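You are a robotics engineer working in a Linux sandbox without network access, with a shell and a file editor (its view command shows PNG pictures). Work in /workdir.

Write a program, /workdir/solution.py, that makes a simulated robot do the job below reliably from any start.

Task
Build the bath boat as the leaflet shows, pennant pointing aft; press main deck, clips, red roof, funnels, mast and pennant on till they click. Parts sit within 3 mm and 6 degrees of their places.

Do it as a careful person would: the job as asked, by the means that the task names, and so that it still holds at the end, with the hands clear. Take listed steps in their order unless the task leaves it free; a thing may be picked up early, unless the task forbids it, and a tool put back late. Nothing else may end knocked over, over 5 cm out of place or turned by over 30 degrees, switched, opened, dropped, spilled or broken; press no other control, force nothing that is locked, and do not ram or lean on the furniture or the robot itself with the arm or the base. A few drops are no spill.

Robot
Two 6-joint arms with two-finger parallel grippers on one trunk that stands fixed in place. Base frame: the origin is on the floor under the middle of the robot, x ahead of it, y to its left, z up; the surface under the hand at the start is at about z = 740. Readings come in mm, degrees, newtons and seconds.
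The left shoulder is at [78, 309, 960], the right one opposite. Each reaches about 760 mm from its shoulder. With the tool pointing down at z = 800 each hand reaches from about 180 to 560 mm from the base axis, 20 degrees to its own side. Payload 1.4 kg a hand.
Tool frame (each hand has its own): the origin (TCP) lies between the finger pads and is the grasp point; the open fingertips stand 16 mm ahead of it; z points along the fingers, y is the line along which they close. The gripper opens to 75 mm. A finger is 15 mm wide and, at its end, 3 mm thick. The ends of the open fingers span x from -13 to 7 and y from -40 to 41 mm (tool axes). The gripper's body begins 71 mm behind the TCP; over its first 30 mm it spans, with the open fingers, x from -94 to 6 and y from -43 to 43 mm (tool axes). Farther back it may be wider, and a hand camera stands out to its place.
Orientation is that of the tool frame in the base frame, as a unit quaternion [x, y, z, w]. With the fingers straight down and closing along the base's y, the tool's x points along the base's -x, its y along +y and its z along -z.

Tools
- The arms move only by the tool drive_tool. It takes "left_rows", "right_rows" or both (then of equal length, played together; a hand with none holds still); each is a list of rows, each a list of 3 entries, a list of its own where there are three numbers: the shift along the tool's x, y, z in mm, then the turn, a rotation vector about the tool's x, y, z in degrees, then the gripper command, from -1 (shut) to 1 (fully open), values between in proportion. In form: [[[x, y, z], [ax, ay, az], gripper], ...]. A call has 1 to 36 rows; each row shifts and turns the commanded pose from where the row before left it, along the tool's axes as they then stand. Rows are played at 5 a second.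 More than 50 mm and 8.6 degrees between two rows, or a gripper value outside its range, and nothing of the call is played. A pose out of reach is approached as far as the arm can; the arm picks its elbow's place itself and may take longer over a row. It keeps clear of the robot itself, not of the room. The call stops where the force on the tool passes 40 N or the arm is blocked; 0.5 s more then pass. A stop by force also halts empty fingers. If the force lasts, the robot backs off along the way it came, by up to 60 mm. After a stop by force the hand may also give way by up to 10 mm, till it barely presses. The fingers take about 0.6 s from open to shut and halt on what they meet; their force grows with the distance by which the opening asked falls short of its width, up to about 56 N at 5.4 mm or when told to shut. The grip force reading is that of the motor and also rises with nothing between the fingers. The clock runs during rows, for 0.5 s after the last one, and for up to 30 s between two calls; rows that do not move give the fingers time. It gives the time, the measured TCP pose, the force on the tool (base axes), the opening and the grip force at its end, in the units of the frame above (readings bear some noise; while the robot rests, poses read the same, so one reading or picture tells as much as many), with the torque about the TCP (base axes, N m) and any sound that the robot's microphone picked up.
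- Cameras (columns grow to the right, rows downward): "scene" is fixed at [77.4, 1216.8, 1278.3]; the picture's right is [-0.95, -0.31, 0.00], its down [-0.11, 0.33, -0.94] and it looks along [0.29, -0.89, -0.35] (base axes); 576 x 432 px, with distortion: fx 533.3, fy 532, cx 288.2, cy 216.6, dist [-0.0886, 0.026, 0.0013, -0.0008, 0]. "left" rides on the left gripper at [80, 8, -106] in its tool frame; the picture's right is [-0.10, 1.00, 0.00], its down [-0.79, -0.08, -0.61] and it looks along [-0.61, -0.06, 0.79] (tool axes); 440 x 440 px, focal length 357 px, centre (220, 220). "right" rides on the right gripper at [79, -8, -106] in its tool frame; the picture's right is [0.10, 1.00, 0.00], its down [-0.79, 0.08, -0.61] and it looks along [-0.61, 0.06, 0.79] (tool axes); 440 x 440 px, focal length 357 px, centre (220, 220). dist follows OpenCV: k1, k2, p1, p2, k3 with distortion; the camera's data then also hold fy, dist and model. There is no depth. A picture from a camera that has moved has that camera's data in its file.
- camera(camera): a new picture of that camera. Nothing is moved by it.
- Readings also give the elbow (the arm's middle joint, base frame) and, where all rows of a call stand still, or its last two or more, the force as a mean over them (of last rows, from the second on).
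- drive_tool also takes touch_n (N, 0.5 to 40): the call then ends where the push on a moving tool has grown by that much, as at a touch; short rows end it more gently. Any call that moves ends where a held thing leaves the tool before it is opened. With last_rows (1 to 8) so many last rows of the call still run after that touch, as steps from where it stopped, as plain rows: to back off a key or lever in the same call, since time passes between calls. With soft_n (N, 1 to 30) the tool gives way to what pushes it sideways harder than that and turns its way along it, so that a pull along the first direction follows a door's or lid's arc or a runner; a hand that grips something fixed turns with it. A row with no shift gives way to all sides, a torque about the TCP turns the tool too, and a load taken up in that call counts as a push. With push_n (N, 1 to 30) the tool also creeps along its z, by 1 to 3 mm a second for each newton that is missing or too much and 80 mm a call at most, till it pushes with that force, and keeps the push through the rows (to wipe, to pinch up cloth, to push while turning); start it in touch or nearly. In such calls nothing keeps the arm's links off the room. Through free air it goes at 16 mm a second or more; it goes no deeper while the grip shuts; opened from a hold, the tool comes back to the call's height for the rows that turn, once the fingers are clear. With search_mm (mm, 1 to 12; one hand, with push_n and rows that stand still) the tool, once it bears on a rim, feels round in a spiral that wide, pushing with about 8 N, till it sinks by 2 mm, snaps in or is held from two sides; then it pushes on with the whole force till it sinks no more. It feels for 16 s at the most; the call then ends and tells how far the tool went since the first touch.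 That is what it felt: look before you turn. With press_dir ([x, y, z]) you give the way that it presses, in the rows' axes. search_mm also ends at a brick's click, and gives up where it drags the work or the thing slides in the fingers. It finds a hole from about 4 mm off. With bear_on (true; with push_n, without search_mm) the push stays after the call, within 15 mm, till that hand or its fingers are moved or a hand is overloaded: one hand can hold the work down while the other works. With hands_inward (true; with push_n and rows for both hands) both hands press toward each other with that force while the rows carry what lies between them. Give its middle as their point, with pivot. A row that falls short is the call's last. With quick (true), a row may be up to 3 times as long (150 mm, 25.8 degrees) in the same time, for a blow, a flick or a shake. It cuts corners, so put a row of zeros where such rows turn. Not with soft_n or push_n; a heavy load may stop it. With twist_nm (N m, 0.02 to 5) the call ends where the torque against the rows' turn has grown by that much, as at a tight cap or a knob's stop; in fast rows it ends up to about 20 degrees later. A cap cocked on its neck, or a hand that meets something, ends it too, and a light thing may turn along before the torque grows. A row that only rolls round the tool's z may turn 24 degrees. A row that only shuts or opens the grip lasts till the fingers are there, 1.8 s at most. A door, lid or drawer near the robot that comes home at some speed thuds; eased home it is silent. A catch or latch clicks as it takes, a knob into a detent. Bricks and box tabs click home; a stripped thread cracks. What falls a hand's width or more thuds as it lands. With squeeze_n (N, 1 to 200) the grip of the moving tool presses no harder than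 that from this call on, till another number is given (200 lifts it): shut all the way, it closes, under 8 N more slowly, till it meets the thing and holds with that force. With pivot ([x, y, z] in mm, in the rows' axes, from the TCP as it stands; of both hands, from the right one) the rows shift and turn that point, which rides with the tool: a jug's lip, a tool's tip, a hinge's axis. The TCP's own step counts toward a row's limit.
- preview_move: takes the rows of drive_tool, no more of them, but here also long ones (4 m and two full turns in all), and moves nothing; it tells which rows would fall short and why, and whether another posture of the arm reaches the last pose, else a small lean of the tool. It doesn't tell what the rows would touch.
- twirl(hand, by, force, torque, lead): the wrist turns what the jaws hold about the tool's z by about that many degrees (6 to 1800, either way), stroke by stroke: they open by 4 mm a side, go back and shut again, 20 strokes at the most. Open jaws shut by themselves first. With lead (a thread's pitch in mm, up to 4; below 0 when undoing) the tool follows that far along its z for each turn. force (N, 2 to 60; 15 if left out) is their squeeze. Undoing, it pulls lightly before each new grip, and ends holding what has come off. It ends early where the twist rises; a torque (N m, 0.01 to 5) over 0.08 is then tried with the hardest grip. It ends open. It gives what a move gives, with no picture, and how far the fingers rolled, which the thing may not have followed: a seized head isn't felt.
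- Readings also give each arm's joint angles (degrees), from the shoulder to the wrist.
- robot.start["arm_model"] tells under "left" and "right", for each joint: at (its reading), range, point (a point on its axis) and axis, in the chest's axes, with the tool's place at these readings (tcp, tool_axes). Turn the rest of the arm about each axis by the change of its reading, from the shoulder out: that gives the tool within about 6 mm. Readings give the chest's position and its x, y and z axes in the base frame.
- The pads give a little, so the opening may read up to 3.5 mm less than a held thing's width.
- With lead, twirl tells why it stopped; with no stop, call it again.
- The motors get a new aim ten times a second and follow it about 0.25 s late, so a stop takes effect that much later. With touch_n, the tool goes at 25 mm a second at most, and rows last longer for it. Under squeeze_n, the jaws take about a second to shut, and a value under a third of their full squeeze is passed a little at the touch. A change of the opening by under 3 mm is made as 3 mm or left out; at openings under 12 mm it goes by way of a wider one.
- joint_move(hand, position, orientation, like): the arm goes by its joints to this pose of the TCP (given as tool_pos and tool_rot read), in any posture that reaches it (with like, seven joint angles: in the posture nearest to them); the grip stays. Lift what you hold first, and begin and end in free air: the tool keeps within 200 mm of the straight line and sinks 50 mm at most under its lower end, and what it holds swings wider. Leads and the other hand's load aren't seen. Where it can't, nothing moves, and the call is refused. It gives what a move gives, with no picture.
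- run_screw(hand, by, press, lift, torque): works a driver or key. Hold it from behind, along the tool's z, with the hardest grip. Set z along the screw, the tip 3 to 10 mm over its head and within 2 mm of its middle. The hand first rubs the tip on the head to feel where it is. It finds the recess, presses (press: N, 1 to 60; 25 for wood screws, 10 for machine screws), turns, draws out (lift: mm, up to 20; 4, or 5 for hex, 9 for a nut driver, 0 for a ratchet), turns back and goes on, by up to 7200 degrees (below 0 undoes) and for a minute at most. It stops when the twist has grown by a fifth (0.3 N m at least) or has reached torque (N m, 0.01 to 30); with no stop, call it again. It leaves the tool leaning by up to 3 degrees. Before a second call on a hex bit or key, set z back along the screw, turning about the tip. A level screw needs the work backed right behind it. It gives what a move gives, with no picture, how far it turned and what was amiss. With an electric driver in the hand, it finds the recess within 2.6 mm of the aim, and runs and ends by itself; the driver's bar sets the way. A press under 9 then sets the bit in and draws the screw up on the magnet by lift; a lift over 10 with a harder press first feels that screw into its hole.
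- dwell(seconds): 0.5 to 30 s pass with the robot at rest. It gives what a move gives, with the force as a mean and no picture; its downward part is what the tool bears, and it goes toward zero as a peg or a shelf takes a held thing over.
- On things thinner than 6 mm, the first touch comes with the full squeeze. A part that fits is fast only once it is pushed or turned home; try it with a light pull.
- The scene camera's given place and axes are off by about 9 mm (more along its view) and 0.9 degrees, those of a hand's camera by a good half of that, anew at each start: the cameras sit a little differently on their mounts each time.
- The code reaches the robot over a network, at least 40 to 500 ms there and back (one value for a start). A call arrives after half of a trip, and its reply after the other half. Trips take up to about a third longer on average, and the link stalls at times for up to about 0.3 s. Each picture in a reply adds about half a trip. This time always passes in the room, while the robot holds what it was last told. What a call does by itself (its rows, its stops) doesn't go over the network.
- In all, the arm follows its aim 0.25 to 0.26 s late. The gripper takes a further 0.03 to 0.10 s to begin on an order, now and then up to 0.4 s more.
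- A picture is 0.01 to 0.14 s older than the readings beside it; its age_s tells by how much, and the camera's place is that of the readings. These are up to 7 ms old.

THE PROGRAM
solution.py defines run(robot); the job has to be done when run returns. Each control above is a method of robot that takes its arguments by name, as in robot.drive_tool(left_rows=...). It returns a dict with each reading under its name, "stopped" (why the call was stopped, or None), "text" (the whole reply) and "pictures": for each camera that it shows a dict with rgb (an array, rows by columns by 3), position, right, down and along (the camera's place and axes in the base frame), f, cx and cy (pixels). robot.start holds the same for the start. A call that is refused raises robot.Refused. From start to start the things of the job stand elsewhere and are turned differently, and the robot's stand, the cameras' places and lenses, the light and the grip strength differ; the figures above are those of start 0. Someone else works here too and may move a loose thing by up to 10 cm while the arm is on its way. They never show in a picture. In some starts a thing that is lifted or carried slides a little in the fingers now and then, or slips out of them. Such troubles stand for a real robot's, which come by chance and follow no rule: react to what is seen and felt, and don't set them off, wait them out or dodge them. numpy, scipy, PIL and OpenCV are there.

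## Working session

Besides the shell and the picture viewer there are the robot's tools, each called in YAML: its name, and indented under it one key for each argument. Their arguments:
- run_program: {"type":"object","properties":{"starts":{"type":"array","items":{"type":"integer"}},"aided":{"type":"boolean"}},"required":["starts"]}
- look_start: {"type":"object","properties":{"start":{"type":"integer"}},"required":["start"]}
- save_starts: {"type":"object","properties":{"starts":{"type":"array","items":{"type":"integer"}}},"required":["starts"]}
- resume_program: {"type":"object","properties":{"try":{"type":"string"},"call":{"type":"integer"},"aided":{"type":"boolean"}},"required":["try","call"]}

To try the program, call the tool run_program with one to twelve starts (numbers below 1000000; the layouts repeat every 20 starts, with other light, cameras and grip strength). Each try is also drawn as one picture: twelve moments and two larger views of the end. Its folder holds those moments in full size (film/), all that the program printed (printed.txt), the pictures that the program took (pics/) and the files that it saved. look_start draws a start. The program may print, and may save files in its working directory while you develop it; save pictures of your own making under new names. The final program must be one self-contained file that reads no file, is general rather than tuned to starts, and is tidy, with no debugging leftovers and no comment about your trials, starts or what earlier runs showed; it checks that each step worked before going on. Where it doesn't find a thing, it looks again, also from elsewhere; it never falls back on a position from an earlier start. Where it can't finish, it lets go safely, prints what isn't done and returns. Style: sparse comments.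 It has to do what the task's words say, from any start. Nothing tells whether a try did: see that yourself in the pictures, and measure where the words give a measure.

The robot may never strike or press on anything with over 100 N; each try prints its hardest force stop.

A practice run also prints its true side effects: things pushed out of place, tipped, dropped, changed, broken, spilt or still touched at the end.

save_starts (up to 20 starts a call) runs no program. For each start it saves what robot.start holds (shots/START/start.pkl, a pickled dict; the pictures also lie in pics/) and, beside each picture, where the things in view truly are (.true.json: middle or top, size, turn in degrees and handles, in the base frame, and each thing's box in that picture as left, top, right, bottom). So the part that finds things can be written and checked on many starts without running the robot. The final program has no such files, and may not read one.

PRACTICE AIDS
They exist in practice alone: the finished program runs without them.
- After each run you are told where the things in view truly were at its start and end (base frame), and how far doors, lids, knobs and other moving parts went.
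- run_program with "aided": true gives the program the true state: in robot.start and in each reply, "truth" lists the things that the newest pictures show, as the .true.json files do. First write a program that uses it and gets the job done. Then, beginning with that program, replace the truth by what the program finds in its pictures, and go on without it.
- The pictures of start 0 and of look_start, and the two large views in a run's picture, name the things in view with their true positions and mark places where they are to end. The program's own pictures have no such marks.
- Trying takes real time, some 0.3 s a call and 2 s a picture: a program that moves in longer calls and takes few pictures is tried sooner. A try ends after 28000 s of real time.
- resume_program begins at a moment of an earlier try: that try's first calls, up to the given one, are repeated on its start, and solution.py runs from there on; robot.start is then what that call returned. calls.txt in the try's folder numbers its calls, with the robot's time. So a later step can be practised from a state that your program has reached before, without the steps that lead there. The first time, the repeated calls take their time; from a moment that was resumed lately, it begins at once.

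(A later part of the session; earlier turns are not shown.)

```bash
cd /workdir; cat src/job.py | head -560
```

```text
from plan import *

OPEN, SHUT = 1.0, -1.0
BERTH = at(355, 45, TABLE, -90)
SPRING = 0.11  # mm per newton by which an arm yields unseen by its readings
SURVEY = {'right': [(450, -330), (600, -330), (600, -190), (450, -190)],
          'left': [(450, 430), (600, 420), (600, 290), (450, 290), (520, 80)]}
FARTHER = [(380, -80), (560, -60), (680, -250), (520, -450), (330, -420), (300, -230),
           (620, 120), (680, 350), (540, 540), (340, 500), (310, 300), (380, 120)]


class Mishap(Exception):
    pass


def grip_for(opening):
    return float(np.clip(opening / 37.5 - 1, SHUT, OPEN))


def camera_pose(picture):
    axes = np.c_[picture['right'], picture['down'], picture['along']]
    return pose(Rotation.from_matrix(axes).as_matrix(), picture['position'])


def gap_between(A, B):
    """Distance of two poses, with a degree counted as two millimetres."""
    return norm(untwist(inv(A) @ B) * [1, 1, 1, 2, 2, 2])


class Arms:
    """Moving the hands and looking with them."""

    def __init__(self, robot):
        self.robot, self.world = robot, World()
        self.hands = list(self.world.hands.values())
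        self.grips = {hand: OPEN for hand in self.hands}
        self.aims, self.clicked, self.steadying, self.grasp = {}, False, None, None
        self.note(robot.start)
        for hand in self.hands:
            hand.mount = hand.given_mount = inv(hand.read) @ camera_pose(robot.start['pictures'][hand.side])

    def note(self, reply):
        self.reply = reply
        for hand in self.hands:
            R = Rotation.from_quat(reply[hand.side + '_tool_rot']).as_matrix()
            self.world.note(hand, pose(R, reply[hand.side + '_tool_pos']))
            hand.opening = reply[hand.side + '_opening']

    def load(self, hand):
        return next((thing for thing in self.world.things if thing.parent is hand), None)

    def other(self, hand):
        return self.hands[hand is self.hands[0]]

    def call(self, control, **arguments):
        try:
            reply = getattr(self.robot, control)(**arguments)
        except self.robot.Refused as refusal:
            raise Mishap(f'refused: {refusal}')
        heard = reply.get('heard', '')
        if 'snap' in heard or 'pop' in heard:
            self.clicked = heard.rfind('snap') > heard.rfind('pop')
        return reply

    def play(self, hand, aims, grip=None, step=40, rest=0, touching=False):
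        """Move through aims in straight lines, then stand still for some rows.

        In free air a move starts from the reading; after a touch it starts from where the arm was aimed."""
        grip = self.grips[hand] = self.grips[hand] if grip is None else grip
        rows, here = [], self.aims.pop(hand, hand.read)
        for aim in aims:
            move = untwist(inv(here) @ aim)
            n = int(max(norm(move[:3]) / step, norm(move[3:]) / 8)) + 1
            shift = move[:3] / n
            for _ in range(n):
                rows.append([shift.tolist(), (move[3:] / n).tolist(), grip])
                shift = shift @ twist(move / n)[:3, :3]
            here = aim
        rows += [[[0, 0, 0], [0, 0, 0], grip]] * max(rest, not rows)
        for k in range(0, len(rows), 36):
            self.note(self.call('drive_tool', **{hand.side + '_rows': rows[k:k + 36]}))
            if self.load(hand) and hand.opening < 0.45 * self.grasp.reading - 0.5:
                self.lose(self.load(hand), 'slipped out of the fingers')
            if self.reply['stopped']:
                return False
        if touching:
            self.aims[hand] = here
        return True

    def drive(self, hand, path=(), *arguments, **options):
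        return self.play(hand, [hand.reading_for(T) for T in path], *arguments, **options)

    def lose(self, thing, why):
        self.world.put(thing, TABLE_TOP, at(*thing.pose[:2, 3], TRAY, yaw_of(thing.pose)), LOOSE)
        thing.trust, thing.placed, thing.fallen = 0.0, False, True
        raise Mishap(f'the {thing.kind} {why}')

    def push(self, hand):
        return self.reply.get(hand.side + '_mean force', self.reply[hand.side + '_contact_force'])[2]

    def settle(self, hand, target, point=FINGERTIP, tolerance=0.6):
        """Put right the last millimetres of a move; a hand that meets something on the way backs off."""
        for _ in range(5):
            miss = apply(target, point) - apply(hand.pose, point)
            if self.push(hand) > 8:
                break
            if norm(untwist(inv(hand.pose) @ target)[3:]) > 1.0:
                self.drive(hand, [target])
            elif norm(miss * [1, 1, 0.4]) > tolerance:
                self.drive(hand, [pose(p=0.7 * miss) @ hand.pose])
            else:
                break
        if self.push(hand) > 8 or gap_between(hand.pose, target) > 8:
            self.drive(hand, [raised(hand.pose, 30)], step=10)
            raise Mishap(f'the {hand.side} hand is held up')

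    def unsteady(self):
        hand, self.steadying = self.steadying, None
        if hand:
            self.drive(hand, [raised(hand.pose, 45)], step=12)

    def travel(self, hand, goal):
        if hand is self.steadying:
            self.unsteady()
        load = self.load(hand)
        for _ in range(3):
            path = route(self.world, hand, goal, load)
            if not load and self.grips[hand] < OPEN and path[0][2, 3] > hand.pose[2, 3] + 20:
                self.drive(hand, path[:2])
                path = route(self.world, hand, goal)
            self.drive(hand, path, None if load else OPEN, 35 if load else 45)
            if gap_between(hand.pose, goal) < 15:
                return
            self.drive(hand, rest=4)
        raise Mishap(f'the {hand.side} arm does not get to its goal')

    def hover(self, hand, T):
        """Go to where the hand is above a pose, and above all that stands round it."""
        self.travel(hand, above(hand, raised(T, 35), ceiling(self.world, [T]), self.load(hand)))

    def park(self, hand):
        spot = np.array([300, 1.25 * BASES[hand.side][1], 930])
        if norm(hand.pose[:3, 3] - spot) > 25:
            self.travel(hand, pose(facing(0, 5), spot))

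    def picture(self, hand):
        picture = self.call('camera', camera=hand.side)['pictures'][hand.side]
        self.world.note(hand, camera_pose(picture) @ inv(hand.given_mount))
        return picture['rgb']

    def look(self, hand, suspects=()):
        """Update the world from a picture; one that lacks expected things is taken again."""
        for _ in range(2):
            view = View(self.world, hand, self.picture(hand))
            view.follow_all(suspects)
            if not any(thing.trust and thing.parent is TABLE_TOP for thing in view.missed):
                break
        view.rate()
        view.search()
        return view

    def calibrate(self, hand):
        self.drive(hand, sweep(hand.side, hand.pose, pose(facing(0, -10), (300, BASES[hand.side][1], 900))))
        shots = []
        for grip in (SHUT, 0.0, OPEN):
            self.drive(hand, grip=grip, rest=1)
            shots.append((Picture(self.picture(hand)), hand.opening))
        hand.mount, score = find_mount(hand.given_mount, shots)
        return score

    def peer(self, hand, spot, distance=270, turn=0, suspects=()):
        """Look at a spot, if the hand is free and can: the things seen."""
        T = None if self.load(hand) else viewpoint(self.world, hand, np.r_[spot, TRAY][:3], distance, turn)
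        if T is None:
            return {}
        self.park(self.other(hand))
        self.travel(hand, T)
        return self.look(hand, suspects).seen

    def nearest(self, spot):
        return min(self.hands, key=lambda hand: (bool(self.load(hand)), norm(BASES[hand.side][:2] - spot[:2])))

    def find(self, thing):
        """Look for a lost thing round the place where it was last, then over the whole table."""
        x, y = thing.centre[:2] if thing.parent else (500, 0)
        near = [(x + dx, y + dy) for dx, dy in ((0, 0), (0, 80), (0, -80), (80, 0), (-80, 0))]
        rest = sorted(SURVEY['left'] + SURVEY['right'] + FARTHER, key=lambda spot: np.hypot(spot[0] - x, spot[1] - y))
        for k, spot in enumerate(near + near[:1] + rest):
            if not thing.trust:
                thing.fallen |= k == len(near)
                self.peer(self.nearest(spot), spot)
        if not thing.trust:
            raise Mishap(f'the {thing.kind} is not to be seen')

    def examine(self, thing):
        """Find out afresh, from near by, on which side a fallen part lies."""
        hand, spot, before = self.nearest(thing.centre), thing.centre, thing.local
        for turn in (0, 25, -25):
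            thing.parent, thing.trust = None, 0.0
            if thing in self.peer(hand, spot, 200, turn):
                return
        self.world.put(thing, TABLE_TOP, before, FALLEN)
        self.find(thing)

    def watch(self, hand, thing, tolerance=18):
        """Look, and make sure that a thing is still where it was."""
        before = thing.pose
        view = self.look(hand, [thing] * (thing is not self.world.hull))
        if thing not in view.seen and thing.parent is TABLE_TOP:
            thing.trust = 0.0
        if thing not in view.seen or gap_between(before, thing.pose) > tolerance:
            raise Mishap(f'the {thing.kind} is not where it was')
        return view


class Builder(Arms):
    """The steps of the job."""

    def __init__(self, robot):
        super().__init__(robot)
        self.named, self.tried, self.troubles = {'hull': self.world.hull}, [], 0

    def place_for(self, step):
        return self.named[step.base].pose @ at(*step.place)

    def grip(self, thing, grasp):
        hand = grasp.hand

        def tool(lift):
            return raised(thing.pose @ grasp.hold, lift)

        self.park(self.other(hand))
        self.hover(hand, tool(0))
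        if not grasp.stopover:
            self.watch(hand, thing)
        if grasp.stopover or hand.pose[2, 3] > tool(65)[2, 3]:
            self.drive(hand, [tool(45)], grip_for(grasp.opening), step=25)
            self.watch(hand, thing, 10)
        self.drive(hand, [tool(25)], grip_for(grasp.opening), step=20, rest=1)
        self.drive(hand, [tool(0)], step=12)
        self.look(hand, [thing] * (thing is not self.world.hull))
        if thing.trust and gap_between(hand.pose, tool(0)) < 12:
            self.settle(hand, tool(0), tolerance=1.0)
            self.drive(hand, grip=SHUT, rest=4)
        if not -4.5 < hand.opening - grasp.width < 2:
            self.let_go(hand, grasp)
            raise Mishap(f'the fingers missed the {thing.kind}')
        grasp.reading = hand.opening

    def let_go(self, hand, grasp):
        self.drive(hand, grip=grip_for(grasp.opening), rest=3, touching=True)
        self.drive(hand, [raised(hand.pose, 45)], step=15)

    def choose(self, thing, *plans, pressing=False):
        """The best grasp of the first plan that has one."""
        for grasps in plans:
            grasp = cheapest(self.world, thing, grasps, self.tried, pressing)
            if grasp:
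                self.tried.append(grasp)
                return grasp
        self.peer(self.nearest(thing.centre), thing.centre, 210, 20 * (-1) ** self.troubles, [thing])
        raise Mishap(f'there is no way to grip the {thing.kind}')

    def berth(self):
        """Draw the hull to where both hands can work on it, unless it is there."""
        world, hull = self.world, self.world.hull
        self.find(hull)
        off = untwist(inv(BERTH) @ hull.pose)
        if norm(off[:2] / [45, 28]) < 1 and abs(off[5]) < 10:
            return
        self.unsteady()
        grasp = self.choose(hull, grasps_to(BERTH, [h for h in self.hands if not self.load(h)], hull, GRIPS['hull']))
        hand = grasp.hand
        self.grip(hull, grasp)
        held = inv(hull.pose) @ hand.pose
        self.drive(hand, [raised(T @ held, 1) for T in (hull.pose, BERTH)], step=15, rest=1)
        T = hand.pose @ inv(held)
        world.put(hull, TABLE_TOP, at(*T[:2, 3], TABLE, yaw_of(T)), (5, 5, 0.3, 0.2, 0.2, 3))
        self.let_go(hand, grasp)
        self.hover(hand, hull.pose @ held)
        self.watch(hand, hull)
        if gap_between(BERTH, hull.pose) > 25:
            raise Mishap('the hull is not at its berth')

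    def bear_on(self, hand, thing, point, R, depth):
        """Bring the shut fingertips down on a point of the boat: the pose at which they touch."""
        def tool(lift):
            return raised(pose(R, apply(thing.pose, point) - R @ FINGER_END), lift)

        self.hover(hand, tool(0))
        self.watch(hand, self.world.hull)
        self.drive(hand, [tool(10)], SHUT, step=15, rest=2)
        self.watch(hand, self.world.hull)
        self.settle(hand, tool(5), tolerance=0.9)
        self.drive(hand, [tool(-depth)], step=4, rest=2, touching=True)
        return tool(0)

    def steady(self, hand):
        """Hold the bow down, so that pressing on the stern's forks does not tip the boat."""
        if hand is not self.steadying:
            self.bear_on(hand, self.named['deck'], (65, 0, 4.3), facing(0, 5), 8)
            self.steadying = hand

    def make_room(self, hand, step):
        (self.steady if step.kind == 'clip' else self.park)(self.other(hand))

    def take(self, thing, grasp):
        world, hand = self.world, grasp.hand
        self.grip(thing, grasp)
        if thing.kind == 'wheel' and not thing.handled:
            world.stands = apply(at(*thing.pose[:3, 3], yaw_of(thing.pose)), CRADLE.skin)
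        local, point = inv(hand.pose) @ thing.pose, apply(grasp.hold, FINGERTIP)
        R = Rotation.align_vectors([[0, 1, 0]], [local[:3, :3] @ grasp.hold[:3, 1]])[0].as_matrix() @ local[:3, :3]
        world.put(thing, hand, hand.pose @ pose(R, apply(local, point) * [1, 0, 1] - R @ point),
                  (0.5, 0.3, 0.5, 0.8, 1.0, 0.8), hand.pose @ at(*FINGERTIP))
        self.grasp, thing.placed, thing.handled = grasp, False, True
        self.drive(hand, [raised(hand.pose, 30)], step=12)
        self.look(hand)

    def way_to_fetch(self, thing, step):
        """A grasp that serves to fit a part; where it lies badly for that, one that serves to lay it down better."""
        if thing.kind == 'wheel':
            thing.local = max((thing.local @ pose(rot('y', a)) for a in range(0, 360, 60)), key=lambda T: T[2, 2])
        goal, spots, grips = self.place_for(step), free_spots(self.world, thing), GRIPS[thing.kind]
        spins = (0,) if step.kind in SYMMETRY or 'sailor' in step.kind else (0, 30, -30, 60, -60)
        if tilt_of(thing.pose) > 45:
            plans = [grasps_to_turn(spots, self.hands, thing)]
        else:
            plans = [grasps_to(goal, self.hands, thing, grips, spins, step.clicks)]
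            plans += [grasps_to(at(*spot, yaw_of(goal)) @ at(z=-thing.shape.V[:, 2].min()), self.hands, thing, grips,
                                (0, 60, -60)) for spot in spots if self.troubles and norm(spot - thing.centre) > 50]
        grasp = self.choose(thing, *plans, pressing=step.clicks)
        grasp.stopover = norm((grasp.goal - goal)[:3, 3]) > 1
        return grasp

    def fetch(self, thing, step):
        for _ in range(6):
            if not isinstance(thing.parent, Hand):
                self.find(thing)
                if thing.fallen and thing.parent is TABLE_TOP:
                    self.examine(thing)
                self.take(thing, self.way_to_fetch(thing, step))
            if not self.grasp.stopover:
                return
            self.set_down(thing)
        raise Mishap(f'the {thing.kind} keeps lying badly')

    def set_down(self, thing):
        hand, shape = thing.parent, thing.shape
        places = [shape.laid(rot('z', yaw), spot) for spot in free_spots(self.world, thing) for yaw in (-90, 90, -45, -135)]
        place = self.grasp.goal if self.grasp.stopover else max(
            places, key=lambda T: min(margin(hand, T @ inv(thing.local)), 20))
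        self.park(self.other(hand))
        self.hover(hand, place @ inv(thing.local))
        self.look(hand)
        T = place @ inv(thing.local)
        self.drive(hand, [raised(T, 10)], step=15)
        self.look(hand)
        T = place @ inv(thing.local)
        self.settle(hand, raised(T, 6), tolerance=1.5)
        self.drive(hand, [raised(T, -2)], step=3, rest=1, touching=True)
        self.world.put(thing, TABLE_TOP, place, FALLEN)
        thing.fallen = True
        self.let_go(hand, self.grasp)

    def insert(self, thing, step):
        """Feel for the seat with light touches, press the part home if it clicks, and let go of it."""
        world, hand, spin = self.world, thing.parent, at(yaw=self.grasp.spin)

        def tool(lift):
            return raised(self.place_for(step) @ spin, lift) @ inv(thing.local)

        def height():
            return thing.pose[2, 3] - self.place_for(step)[2, 3]

        def check():
            if thing not in self.watch(hand, world.hull).seen or margin(hand, tool(0)) < 2:
                self.set_down(thing)
                raise Mishap(f'the {step.name} is not held as it should be')

        def lean_on(seated):
            self.drive(hand, [raised(seated, -3)], step=4, rest=2, touching=True)
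            self.look(hand)
            return seated

        def centre():
            """Slide a clip along its slot to the middle, where it can click."""
            for tries_left in (2, 1, 0):
                self.settle(hand, tool(2.6), thing.local[:3, 3], 0.7)
                seated = lean_on(raised(hand.pose, -height()))
                if self.clicked or not tries_left or -0.6 < (inv(self.place_for(step)) @ thing.pose)[1, 3] < 1.3:
                    return seated
                self.drive(hand, [raised(seated, 4)], step=3, rest=1)

        self.make_room(hand, step)
        self.hover(hand, tool(step.depth))
        check()
        if height() > step.depth + 40:
            self.drive(hand, [tool(step.depth + 20)], step=20)
            check()
        # The wheel has end play, so a clip goes down outboard of it.
        aside = pose(p=world.hull.pose[:3, 1] * 2.5 * np.sign(step.place[1]) * (step.kind == 'clip'))
        probe, lags = max(step.depth - 6, -3), []
        self.drive(hand, [aside @ tool(step.depth + 4.5)], step=10)
        self.clicked = False
        for _ in range(14):
            check()
            shift = aside @ pose(p=next_try(thing.pose[:3, 3] - (hand.pose @ hand.mount)[:3, 3], lags))
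            self.settle(hand, shift @ tool(step.depth + 2.2), thing.local[:3, 3], 0.5)
            seated, idle = raised(hand.pose, -height()), self.push(hand)
            self.drive(hand, [raised(seated, probe)], step=3, rest=2, touching=True)
            lags.append(step.depth - height() - SPRING * (self.push(hand) - idle))
            if self.clicked or lags[-1] > 3:
                seated = centre() if step.kind == 'clip' and not self.clicked else lean_on(seated)
                if self.clicked or height() < min(step.depth - 2, 4.5 if step.clicks else 2.5):
                    break
            self.drive(hand, [shift @ tool(step.depth + 7)], step=5)
        else:
            self.set_down(thing)
            raise Mishap(f'the {step.name} does not go in')
        if step.clicks:
            self.press(hand, seated, self.place_for(step)[:3, 3], 6.5 if step.kind in SHOULDERED else 3.2)
        self.play(hand, [raised(hand.read, SPRING * self.push(hand) - 0.7)], step=5, rest=1, touching=True)
        world.put(thing, self.named[step.base], self.place_for(step) @ spin, (0.7, 0.7, 1, 0.7, 0.7, 1))
        thing.placed = True
        world.doubt(world.hull, (1.5, 1.5, 0, 0, 0, 1))
        self.let_go(hand, self.grasp)
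        self.hover(hand, seated)

    def press(self, hand, seated, point, slide):
        """Push harder and harder till it clicks or slides, aiming so that the soft wrist keeps its place."""
        def tip():
            return apply(hand.read, FINGERTIP) + SPRING * self.push(hand) * UP

        read, first, sideways = hand.reading_for(seated), tip(), np.zeros(3)
        point = apply(read @ inv(seated), point)
        for force in range(10, 54, 4):
            if self.clicked or self.push(hand) > 33 or tip()[2] < first[2] - slide:
                break
            sideways = np.clip(sideways + [0.22, 0.22, 0] * (first - tip()), -2, 2)
            aims = [straining(hand.side, read, point, force, share, sideways) for share in (0.7, 0.35, 0)]
            aim = next((T for T in aims if posture(hand.side, T)[2] > 1), aims[-1])
            if not self.play(hand, [aim], step=4, rest=2, touching=True):
                break

    def tamp(self, thing, step):
        """Press on the top of a part that slid in the fingers before it clicked."""
        top = thing.shape.V[:, 2].max()
        spots = [(np.array([x, y / 2, top]), 0, AROUND) for (x, y, _), _, _ in GRIPS[thing.kind][:3]]
        hands = [self.grasp.hand] if step.kind == 'clip' else self.hands
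        way = cheapest(self.world, thing, grasps_to(thing.pose, hands, thing, spots, pressing=True), pressing=True)
        if way is None:
            raise Mishap(f'there is no way to press on the {step.name}')
        hand = way.hand
        self.make_room(hand, step)
        T = self.bear_on(hand, thing, apply(way.hold, FINGER_END), (thing.pose @ way.hold)[:3, :3], 3)
        self.press(hand, T, apply(T, FINGER_END), 4)
        self.drive(hand, [raised(T, 3), raised(T, 40)], step=8)
        self.world.doubt(thing, (0.5, 0.5, 1, 0.7, 0.7, 1))
        self.world.doubt(self.world.hull, (1.5, 1.5, 0, 0, 0, 1))
        self.hover(hand, T)
        return hand

    def sits(self, thing, step, slack=1.0):
        T = inv(self.place_for(step)) @ thing.pose
        turn = wrap(yaw_of(T), SYMMETRY.get(step.kind, 1))
        tilt = np.degrees(abs(T[2, 1])) if step.kind == 'wheel' else tilt_of(T)
        return max(norm(apply(T, thing.shape.centre) - thing.shape.centre) / 2.8, np.hypot(turn, tilt) / 5) < slack

    def inspect(self, thing, step, hand, slack=1.0):
        """Whether a part sits at its place; where the first picture leaves doubt, it is seen from other sides."""
        sightings = thing in self.look(hand, [thing]).seen
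        for looker, turn in (hand, 0), (self.other(hand), 0), (hand, 35), (self.other(hand), -35):
            if sightings > 2 or sightings and self.sits(thing, step, slack):
                break
            sightings += thing in self.peer(looker, thing.centre, 200, turn, [thing])
        if not sightings:
            self.lose(thing, 'is not on the boat')
        return self.sits(thing, step, slack)

    def fit_part(self, step):
        self.berth()
        spare = [thing for thing in self.world.things if thing.kind == step.kind and thing not in self.named.values()]
        thing = max(spare, key=lambda thing: (isinstance(thing.parent, (Hand, Thing)), thing.trust))
        self.fetch(thing, step)
        hand = thing.parent
        self.insert(thing, step)
        if step.clicks and not self.clicked and self.inspect(thing, step, hand, 2):
            hand = self.tamp(thing, step)
        if step.clicks and self.clicked:
            self.look(hand)
        elif not self.inspect(thing, step, hand, 1 if self.troubles < 2 else 1.4) or step.clicks:
            raise Mishap(f'the {step.name} is not home')
        self.named[step.name] = thing

    def persist(self, action, *arguments):
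        self.tried = []
        for self.troubles in range(7):
            try:
                action(*arguments)
                return True
            except (Mishap, np.linalg.LinAlgError) as mishap:
                print('Trouble:', mishap)
                self.unsteady()
        return False

    def survey(self):
        for side, spots in SURVEY.items():
            for spot in spots:
                self.peer(self.world.hands[side], spot)

    def clear_hands(self):
        for hand in self.hands:
            if self.load(hand):
                self.set_down(self.load(hand))
            self.park(hand)

    def review(self):
        """Look the boat over; a loose part that has left its place counts as not fitted."""
        loose = [step for step in STEPS if step.kind in LOOSE_ON_TOP and step.name in self.named]
        seen = {}
        for hand in self.hands:
            seen.update(self.peer(hand, self.world.hull.centre + 30 * UP, 240))
        for step in loose:
            thing = self.named.pop(step.name)
            if thing in seen and self.sits(thing, step) or self.inspect(thing, step, self.nearest(thing.centre)):
                self.named[step.name] = thing

    def assemble(self):
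        for _ in range(3):
            if not all(step.name in self.named or self.persist(self.fit_part, step) for step in STEPS):
                break
            self.persist(self.review)
            if len(self.named) > len(STEPS):
                break
        self.persist(self.clear_hands)
        undone = [step.name for step in STEPS if step.name not in self.named]
        print('Not fitted: ' + ', '.join(undone) if undone else 'The boat is built.')

    def build(self):
        for hand in self.hands:
            self.persist(self.calibrate, hand)
        self.persist(self.survey)
        self.assemble()


def run(robot):
    Builder(robot).build()
```

```bash
cd /workdir; cat src/plan.py src/kin.py src/geo.py
```

```text
from world import *


PALM = np.array([[-94, -65, -200], [10, 65, -54]])
LENS = np.array([[-22, -22, -28], [22, 22, 4]])
SPARE_ROOM = ((490, 120), (490, 50), (490, -20), (540, 50), (300, 390), (300, -300))


def raised(T, by):
    return pose(p=(0, 0, by)) @ T


def facing(heading, pitch):
    return rot('z', heading) @ rot('y', -pitch) @ DOWN


def box_gap(points, low, high):
    return np.maximum(np.subtract(low, points), np.subtract(points, high)).max(1)


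def lowest(hand, T, opening=75, load=None):
    """Height of the lowest point of the gripper at pose T, and of its load."""
    corners = np.array([[5.1, 3, 16], [-2.7, 3, 16], [8, 4, 13], [-98, 24, -48], [10, 24, -54]]) + [0, opening / 2, 0]
    lens = apply(hand.mount, list(product(*LENS.T)))
    carried = [apply(load.local, load.shape.V)] if load else []
    return apply(T, np.vstack([corners, corners * [1, -1, 1], lens, *carried]))[:, 2].min()


def clearance(hand, T, points, opening, closed, floor):
    """Least distance to the points and to the floor, as the fingers at pose T close from one opening to another.

    What is far from the fingertips is known less well and counts as nearer."""
    bottom = lowest(hand, T, opening)
    p = apply(inv(T), points[(points[:, 2] > bottom - 30) & (np.abs(points - T[:3, 3]).max(1) < 180)])
    x, y, z = p[:, 0], np.abs(p[:, 1]), p[:, 2]
    far, outer = np.interp(z, FINGER[:, 0], FINGER[:, 2]), np.interp(z, FINGER[:, 0], FINGER[:, 4])
    slant = np.interp(z, (-46, -30), (0.4, 0.74))
    fingers = np.max([z - 16, x - 8.5, (far - x) * slant, closed / 2 - y, (y - opening / 2 - outer) * 0.95], 0)
    gaps = np.min([fingers, box_gap(p, *PALM), box_gap(apply(inv(hand.mount), p), *LENS)], 0)
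    return np.min(gaps - np.clip(0.07 * (norm(p - FINGERTIP) - 40), 0, 4), initial=bottom - floor)


def obstacles(world, without):
    things = [t for t in world.known() if t not in without and not isinstance(t.parent, Hand)]
    return np.vstack([world.stands] + [apply(t.pose, t.shape.skin) for t in things])


def floor_under(shape, T):
    return np.clip(apply(T, shape.V)[:, 2].min(), TABLE, TRAY)


def ceiling(world, way):
    """A height above all that stands near a way or might have been pushed onto it."""
    tops, spots = [TRAY + (50 if all(thing.trust for thing in world.things) else 90)], np.array(way)[:, :2, 3]
    for thing in world.known():
        if not isinstance(thing.parent, Hand) and norm(spots - thing.centre[:2]).min() < 170 + thing.shape.radius:
            tops.append(apply(thing.pose, thing.shape.V)[:, 2].max())
    return max(tops) + 12


def margin(hand, T):
    return posture(hand.side, hand.reading_for(T))[2]


def bearing(side, point):
    x, y = np.subtract(point[:2], BASES[side][:2])
    return np.degrees(np.arctan2(y, x))


def sweep(side, start, end):
    """Poses from one to the other, on an arc about the arm's base and without a turn past the wrist's stop."""
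    base = BASES[side]

    def polar(T):
        x, y, z = T[:3, 3] - base
        heading = bearing(side, T[:3, 3])
        R = rot('z', -heading) @ T[:3, :3] @ DOWN
        lean = Rotation.from_matrix(R @ rot('z', -yaw_of(R))).as_rotvec(degrees=True)
        return np.r_[np.hypot(x, y), z, heading, yaw_of(R), lean]

    def cartesian(q):
        R = Rotation.from_rotvec(q[4:], degrees=True).as_matrix() @ rot('z', q[3]) @ DOWN
        return at(*base, q[2]) @ pose(R, (q[0], 0, q[1]))

    a, b = polar(start), polar(end)
    n = int(max(norm(start[:3, 3] - end[:3, 3]) / 30, norm((b - a)[3:]) / 12)) + 1
    return [cartesian(a + (b - a) * k / n) for k in range(1, n + 1)]


def above(hand, T, height, load=None):
    """The pose, raised till hand and load are above a height and leaned about the fingertips as the arm needs."""
    tip, best = apply(T, FINGERTIP), (-np.inf, T)
    heading = rot('z', bearing(hand.side, tip))
    for lean in (0, 4, -4, 8, -8, 14, -14, 20, 28, 36, 45):
        R = heading @ rot('y', -lean) @ heading.T
        leaned = pose(R, tip - R @ tip) @ T
        leaned = raised(leaned, max(height - lowest(hand, leaned, hand.opening if load else 75, load), 0))
        best = max(best, (margin(hand, leaned), leaned), key=lambda option: option[0])
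        if best[0] > 4:
            break
    return best[1]


def route(world, hand, goal, load=None):
    """Straight up, over everything, and down to the goal."""
    way = [hand.pose, *sweep(hand.side, hand.pose, goal)]
    height = ceiling(world, way)
    path = [above(hand, T, height, load) for T in way]
    climb = [raised(hand.pose, 30)] if path[0][2, 3] > hand.pose[2, 3] + 40 else []
    return [*climb, *path, goal] if path[-1][2, 3] > goal[2, 3] + 3 else [*climb, *path[:-1], goal]


def viewpoint(world, hand, spot, distance, turn=0):
    """A pose from which a spot shows just below the fingers, or None."""
    for farther, pitch in product((0, 30, 60, 90), range(10, 50, 5)):
        R = facing(bearing(hand.side, spot) + turn, pitch)
        T = pose(R, spot - R @ apply(hand.mount, (distance + farther) * unit(np.array([0, -0.32, 1]))))
        if margin(hand, T) > 10 and lowest(hand, T) > ceiling(world, [T]):
            return T
    return None


def next_try(sight, lags):
    """Where to feel for a seat next.

    A picture is least sure along the line of sight. A part that stopped lower than its seat's rim is
    taken to be that much nearer on this line; the tries spiral round the place that follows from it."""
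    if not lags:
        return np.zeros(3)
    along, k = unit(sight * [1, 1, 0]), len(lags) - 1
    middle = np.clip(np.median(lags) * norm(sight[:2]) / abs(sight[2]), -2.5, 2.5) * (0.6 if k else 1)
    u, v, _ = np.sqrt(k) * rot('z', 137.5 * k + 42.5)[0]
    return (middle + 0.85 * u) * along + 0.5 * v * np.cross(UP, along)


def free_spots(world, thing):
    """The places on the bare table where a part would have the most room, the best first."""
    points = obstacles(world, [thing])[::5, :2]
    spots = [np.array([x, y, TABLE]) for x, y in SPARE_ROOM]
    rooms = [min(norm(points - spot[:2]).min() - thing.shape.radius, 45) for spot in spots]
    return [spot for spot, room in zip(spots, rooms) if room > max(rooms) - 15]


class Grasp:
    """A hand's hold on a part, and the pose to which it can carry it."""

    def __init__(self, hand, hold, width, goal, cost, spin=0):
        self.hand, self.hold, self.width, self.goal, self.cost, self.spin = hand, hold, width, goal, cost, spin
        self.opening, self.reading, self.stopover = min(width + 14, 75) if width else 0, 0.0, False

    def resembles(self, other):
        return self.hand is other.hand and norm(untwist(inv(self.hold) @ other.hold)) < 12


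def cheapest(world, thing, grasps, failed=(), pressing=False):
    """The best of the grasps that has room both where the thing is and where it is to go."""
    others = obstacles(world, [thing]), obstacles(world, [t for t in world.known() if t.rests_on(thing)])
    best = None
    for grasp in sorted(grasps, key=lambda grasp: grasp.cost):
        if best and grasp.cost > best.cost:
            break
        hand, places = grasp.hand, (thing.pose, grasp.goal)
        if any(margin(hand, raised(T @ grasp.hold, by)) < 5 for T in places for by in (0, 45)):
            continue
        if pressing and margin(hand, straining(hand.side, grasp.goal @ grasp.hold, grasp.goal[:3, 3], 30)) < 2:
            grasp.cost += 3
        gap = min(clearance(hand, raised(T @ grasp.hold, by), points, grasp.opening, grasp.width - 3,
                            floor_under(thing.shape, T)) + 5 * (by > 0)
                  for T, points in zip(places, others) for by in (0, 20))
        grasp.cost += 0.6 * max(6 - gap, 0) + 2 * sum(map(grasp.resembles, failed))
        if gap > 0.5 and (best is None or grasp.cost < best.cost):
            best = grasp
    return best


def grasps_to(goal, hands, thing, grips, spins=(0,), pressing=False):
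    """Ways within reach to hold an upright thing and bring it to a goal, which may be turned by one of the spins."""
    for rank, (point, width, headings) in enumerate(grips):
        for heading, pitch, hand in product(headings, range(-5, 50, 5), hands):
            R = facing(heading, pitch)
            hold = pose(R, point - R @ (FINGERTIP if width else FINGER_END))
            room = posture(hand.side, thing.pose @ hold)[2]
            for spin in spins if room > 0 else ():
                T = goal @ at(yaw=spin) @ hold
                least = min(room, posture(hand.side, T)[2])
                if least > 0:
                    cost = min(rank, 1) + 3 * (rank > 2) + abs(pitch - 8) / 15 + 75 / (least + 4)
                    cost += 2 * bool(spin) + abs(spin) / 60
                    cost += pressing * 4 * np.abs(give(hand.side, T, goal[:3, 3])[3:]).sum()
                    yield Grasp(hand, hold, width, goal @ at(yaw=spin), cost, spin)


def turns_left(kind, down):
    """How many quarter turns between the fingers bring a part from this side onto its foot."""
    side = np.abs(down).argmax()
    if side == 2:
        return 2 * (down[2] > 0)
    return 1 if any(axis == 1 - side for *_, axis in TURNING_GRIPS.get(kind, ())) else 2


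def turning_holds(thing):
    """Holds from above on a tumbled part, with width and cost; the closing line should be one worth turning about."""
    kind, down = thing.kind, -thing.pose[2, :3]
    for point, width, axis in TURNING_GRIPS.get(kind, ()):
        frame = (rot('z', 90), np.eye(3), rot('x', 90))[axis]
        futile = min(turns_left(kind, sign * np.cross(frame[:, 1], down)) for sign in (1, -1)) >= turns_left(kind, down)
        for heading, pitch, depth in product(ACROSS, range(0, 360, 5), (4, 1)):
            R = frame @ facing(heading, pitch)
            if abs(down[axis]) < 0.5 and R[:, 2] @ down > 0.55:
                yield pose(R, point - R @ (FINGERTIP - depth * UP)), width, 10 * futile - depth / 3


def grasps_to_turn(spots, hands, thing):
    """Ways to turn a tumbled part about the line along which the fingers close, and let it down on the table.

    One that lies too awkwardly for this is first laid down unturned, with that line toward the arm."""
    shape, down, floor = thing.shape, -thing.pose[2, :3], floor_under(thing.shape, thing.pose)
    body = apply(thing.pose, shape.skin[::3])
    for (hold, width, awkward), hand in product(turning_holds(thing), hands):
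        T = thing.pose @ hold
        room = posture(hand.side, T)[2]
        if room < 5 or clearance(hand, T, body, width + 14, width + 3, floor) < 0.5:
            continue
        for pitch in range(-55, 80, 5):
            downs = [hold[:3, :3] @ -facing(0, pitch + error)[2] for error in (0, -5, 5)]
            sides = [shape.falls_on(d) for d in downs]
            left, fall = max(turns_left(thing.kind, side) for side in sides), np.degrees(norm(sides[0] - downs[0]))
            gains = fall < 35 and left < turns_left(thing.kind, down)
            elsewhere = [spot for spot in spots if norm(spot - thing.centre) > 60 and norm(downs[0] - down) < 0.05]
            cost = 20 * left + fall / 3 + awkward + 3 * abs(T[2, 0] - 0.2) + abs(pitch) / 30
            for spot, turn in product(spots if gains else elsewhere, (90, -90, 70, -70)):
                goal = shape.laid(facing(bearing(hand.side, spot) + turn, pitch) @ hold[:3, :3].T, spot)
                least = min(room, posture(hand.side, goal @ hold)[2])
                if least > 5 and lowest(hand, goal @ hold, width + 14) > TABLE + 1:
                    yield Grasp(hand, hold, width, goal, cost + 2 * (abs(turn) < 90) + 75 / (least + 4))
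from parts import *

UP = np.array([0.0, 0.0, 1.0])
DOWN = np.diag([-1.0, 1.0, -1.0])
BASES = {'left': np.array([60.0, 300.0, 960.0]), 'right': np.array([60.0, -300.0, 960.0])}
UPPER_ARM, FOREARM = 264.0, 252.3
JOINT_STIFFNESS = np.array([6.0, 7.0, 5.5, 0.2, 0.2, 0.17])  # N m per degree


def posture(side, T):
    """Axes of the six joints, points on them, and the least margin to a limit (degrees or mm)."""
    base = BASES[side]
    x, _, z = T[:3, :3].T
    wrist = apply(T, [-44, 0, -166.5])
    out = unit((wrist - base) * [1, 1, 0])
    across = np.array([-out[1], out[0], 0])
    link = unit(z - across * (across @ z))
    knuckle, shoulder = wrist - 73.8 * link, base + 20 * out
    span = norm(knuckle - shoulder)
    rise = np.arctan2(knuckle[2] - shoulder[2], (knuckle - shoulder) @ out)
    rise += np.arccos(np.clip((UPPER_ARM ** 2 + span ** 2 - FOREARM ** 2) / (2 * UPPER_ARM * span), -1, 1))
    elbow = shoulder + UPPER_ARM * (np.cos(rise) * out + np.sin(rise) * UP)
    fore = unit(knuckle - elbow)
    sway = (link @ out) * -UP + link[2] * out
    pitch = np.degrees(np.arctan2(fore @ -sway, fore @ link))
    roll = np.degrees(np.arctan2(np.cross(sway, x) @ z, sway @ x))
    off_body = (apply(T, [[80, 0, -106], [0, 0, 0]])[:, ::2] - [[192, 878], [230, 870]]).max(1).min()
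    off_other_arm = norm(T[:2, 3] - base[:2] * [1, -1]) - 290
    margin = min(UPPER_ARM + FOREARM - span, span - 200, 88 - abs(pitch - 13.75), 118 - abs(roll),
                 70 - abs(np.degrees(np.arcsin(across @ z))), off_body, off_other_arm)
    axes = np.array([UP, across, across, across, sway, z])
    return axes, np.array([base, shoulder, elbow, knuckle, wrist, wrist]), margin


def bent(T, axes, points, degrees):
    turns = Rotation.from_rotvec(axes * degrees[:, None], degrees=True).as_matrix()
    for R, point in zip(turns[::-1], points[::-1]):
        T = pose(R, point - R @ point) @ T
    return T


def give(side, T, point, force=-UP):
    """Degrees by which the joints yield when the hand exerts a force at a point."""
    axes, points, _ = posture(side, T)
    return np.cross(axes, point - points) @ force / 1000 / JOINT_STIFFNESS


def straining(side, T, point, force, share=0.7, sideways=np.zeros(3)):
    """The aim at which a hand that is held at T pushes down at a point; the wrist is given a share of its part."""
    axes, points, _ = posture(side, T)
    down = force * give(side, T, point) * np.repeat([1, share], 3)
    return bent(T, axes, points, down + give(side, T, point, sideways))
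from collections import namedtuple
from functools import cached_property
from itertools import product

import cv2
import numpy as np
from scipy.spatial import ConvexHull
from scipy.spatial.transform import Rotation


def rot(axis, degrees):
    return Rotation.from_euler(axis, degrees, degrees=True).as_matrix()


def pose(R=None, p=(0, 0, 0)):
    T = np.eye(4)
    T[:3, 3] = p
    if R is not None:
        T[:3, :3] = R
    return T


def at(x=0.0, y=0.0, z=0.0, yaw=0.0):
    return pose(rot('z', yaw), (x, y, z))


def inv(T):
    return pose(T[:3, :3].T, -T[:3, :3].T @ T[:3, 3])


def apply(T, points):
    return np.asarray(points, float) @ T[:3, :3].T + T[:3, 3]


def twist(v):
    """Pose from a shift (mm) and a rotation vector (degrees)."""
    return pose(Rotation.from_rotvec(v[3:], degrees=True).as_matrix(), v[:3])


def untwist(T):
    return np.r_[T[:3, 3], Rotation.from_matrix(T[:3, :3]).as_rotvec(degrees=True)]


def yaw_of(T):
    return np.degrees(np.arctan2(T[1, 0] - T[0, 1], T[0, 0] + T[1, 1]))


def tilt_of(T):
    return np.degrees(np.arccos(np.clip(T[2, 2], -1, 1)))


def wrap(angle, period=360.0):
    return (angle + period / 2) % period - period / 2


def norm(v):
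    return np.linalg.norm(v, axis=-1)


def unit(v):
    return v / np.maximum(norm(v), 1e-9)[..., None]


def loft(rings, colours, closed=False, bevel=0.0, place=None):
    """Solid through anticlockwise rings, listed from below; closed joins the last ring to the first."""
    n, m = len(rings[0]), len(rings)
    colours = [colours] * m if isinstance(colours, str) else colours
    faces = [([k * n + i, k * n + (i + 1) % n, (k + 1) % m * n + (i + 1) % n, (k + 1) % m * n + i], colours[k])
             for k in range(m if closed else m - 1) for i in range(n)]
    if not closed:
        faces += [(list(range(n))[::-1], colours[0]), (list(range((m - 1) * n, m * n)), colours[-1])]
    points = np.vstack(rings)
    return points if place is None else apply(place, points), faces, bevel


def level(outline, z):
    return np.c_[outline, np.full(len(outline), z)]


def rectangle(length, width, x=0.0, y=0.0):
    return np.array([[-1, -1], [1, -1], [1, 1], [-1, 1]]) * [length / 2, width / 2] + [x, y]


def box(length, width, z0, z1, colour, x=0.0, y=0.0, **more):
    return loft([level(rectangle(length, width, x, y), z) for z in (z0, z1)], colour, **more)


def hood(length, width, height, wall, depth, colour, **more):
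    """A box with a recess in its underside."""
    inner, outer = rectangle(length - 2 * wall, width - 2 * wall), rectangle(length, width)
    return loft([level(inner, depth), level(inner, 0), level(outer, 0), level(outer, height)], colour, **more)


def lathe(profile, colours, x=0.0, y=0.0, sides=24, **more):
    a = np.arange(sides) * 2 * np.pi / sides
    circle = np.c_[np.cos(a), np.sin(a)] / np.cos(np.pi / sides) ** 0.67
    return loft([level(circle * r + [x, y], z) for r, z in profile], colours, **more)


def adjoint(T):
    R = T[:3, :3]
    return np.block([[R, np.radians(np.cross(T[:3, 3], R.T).T)], [np.zeros((3, 3)), R]])
```

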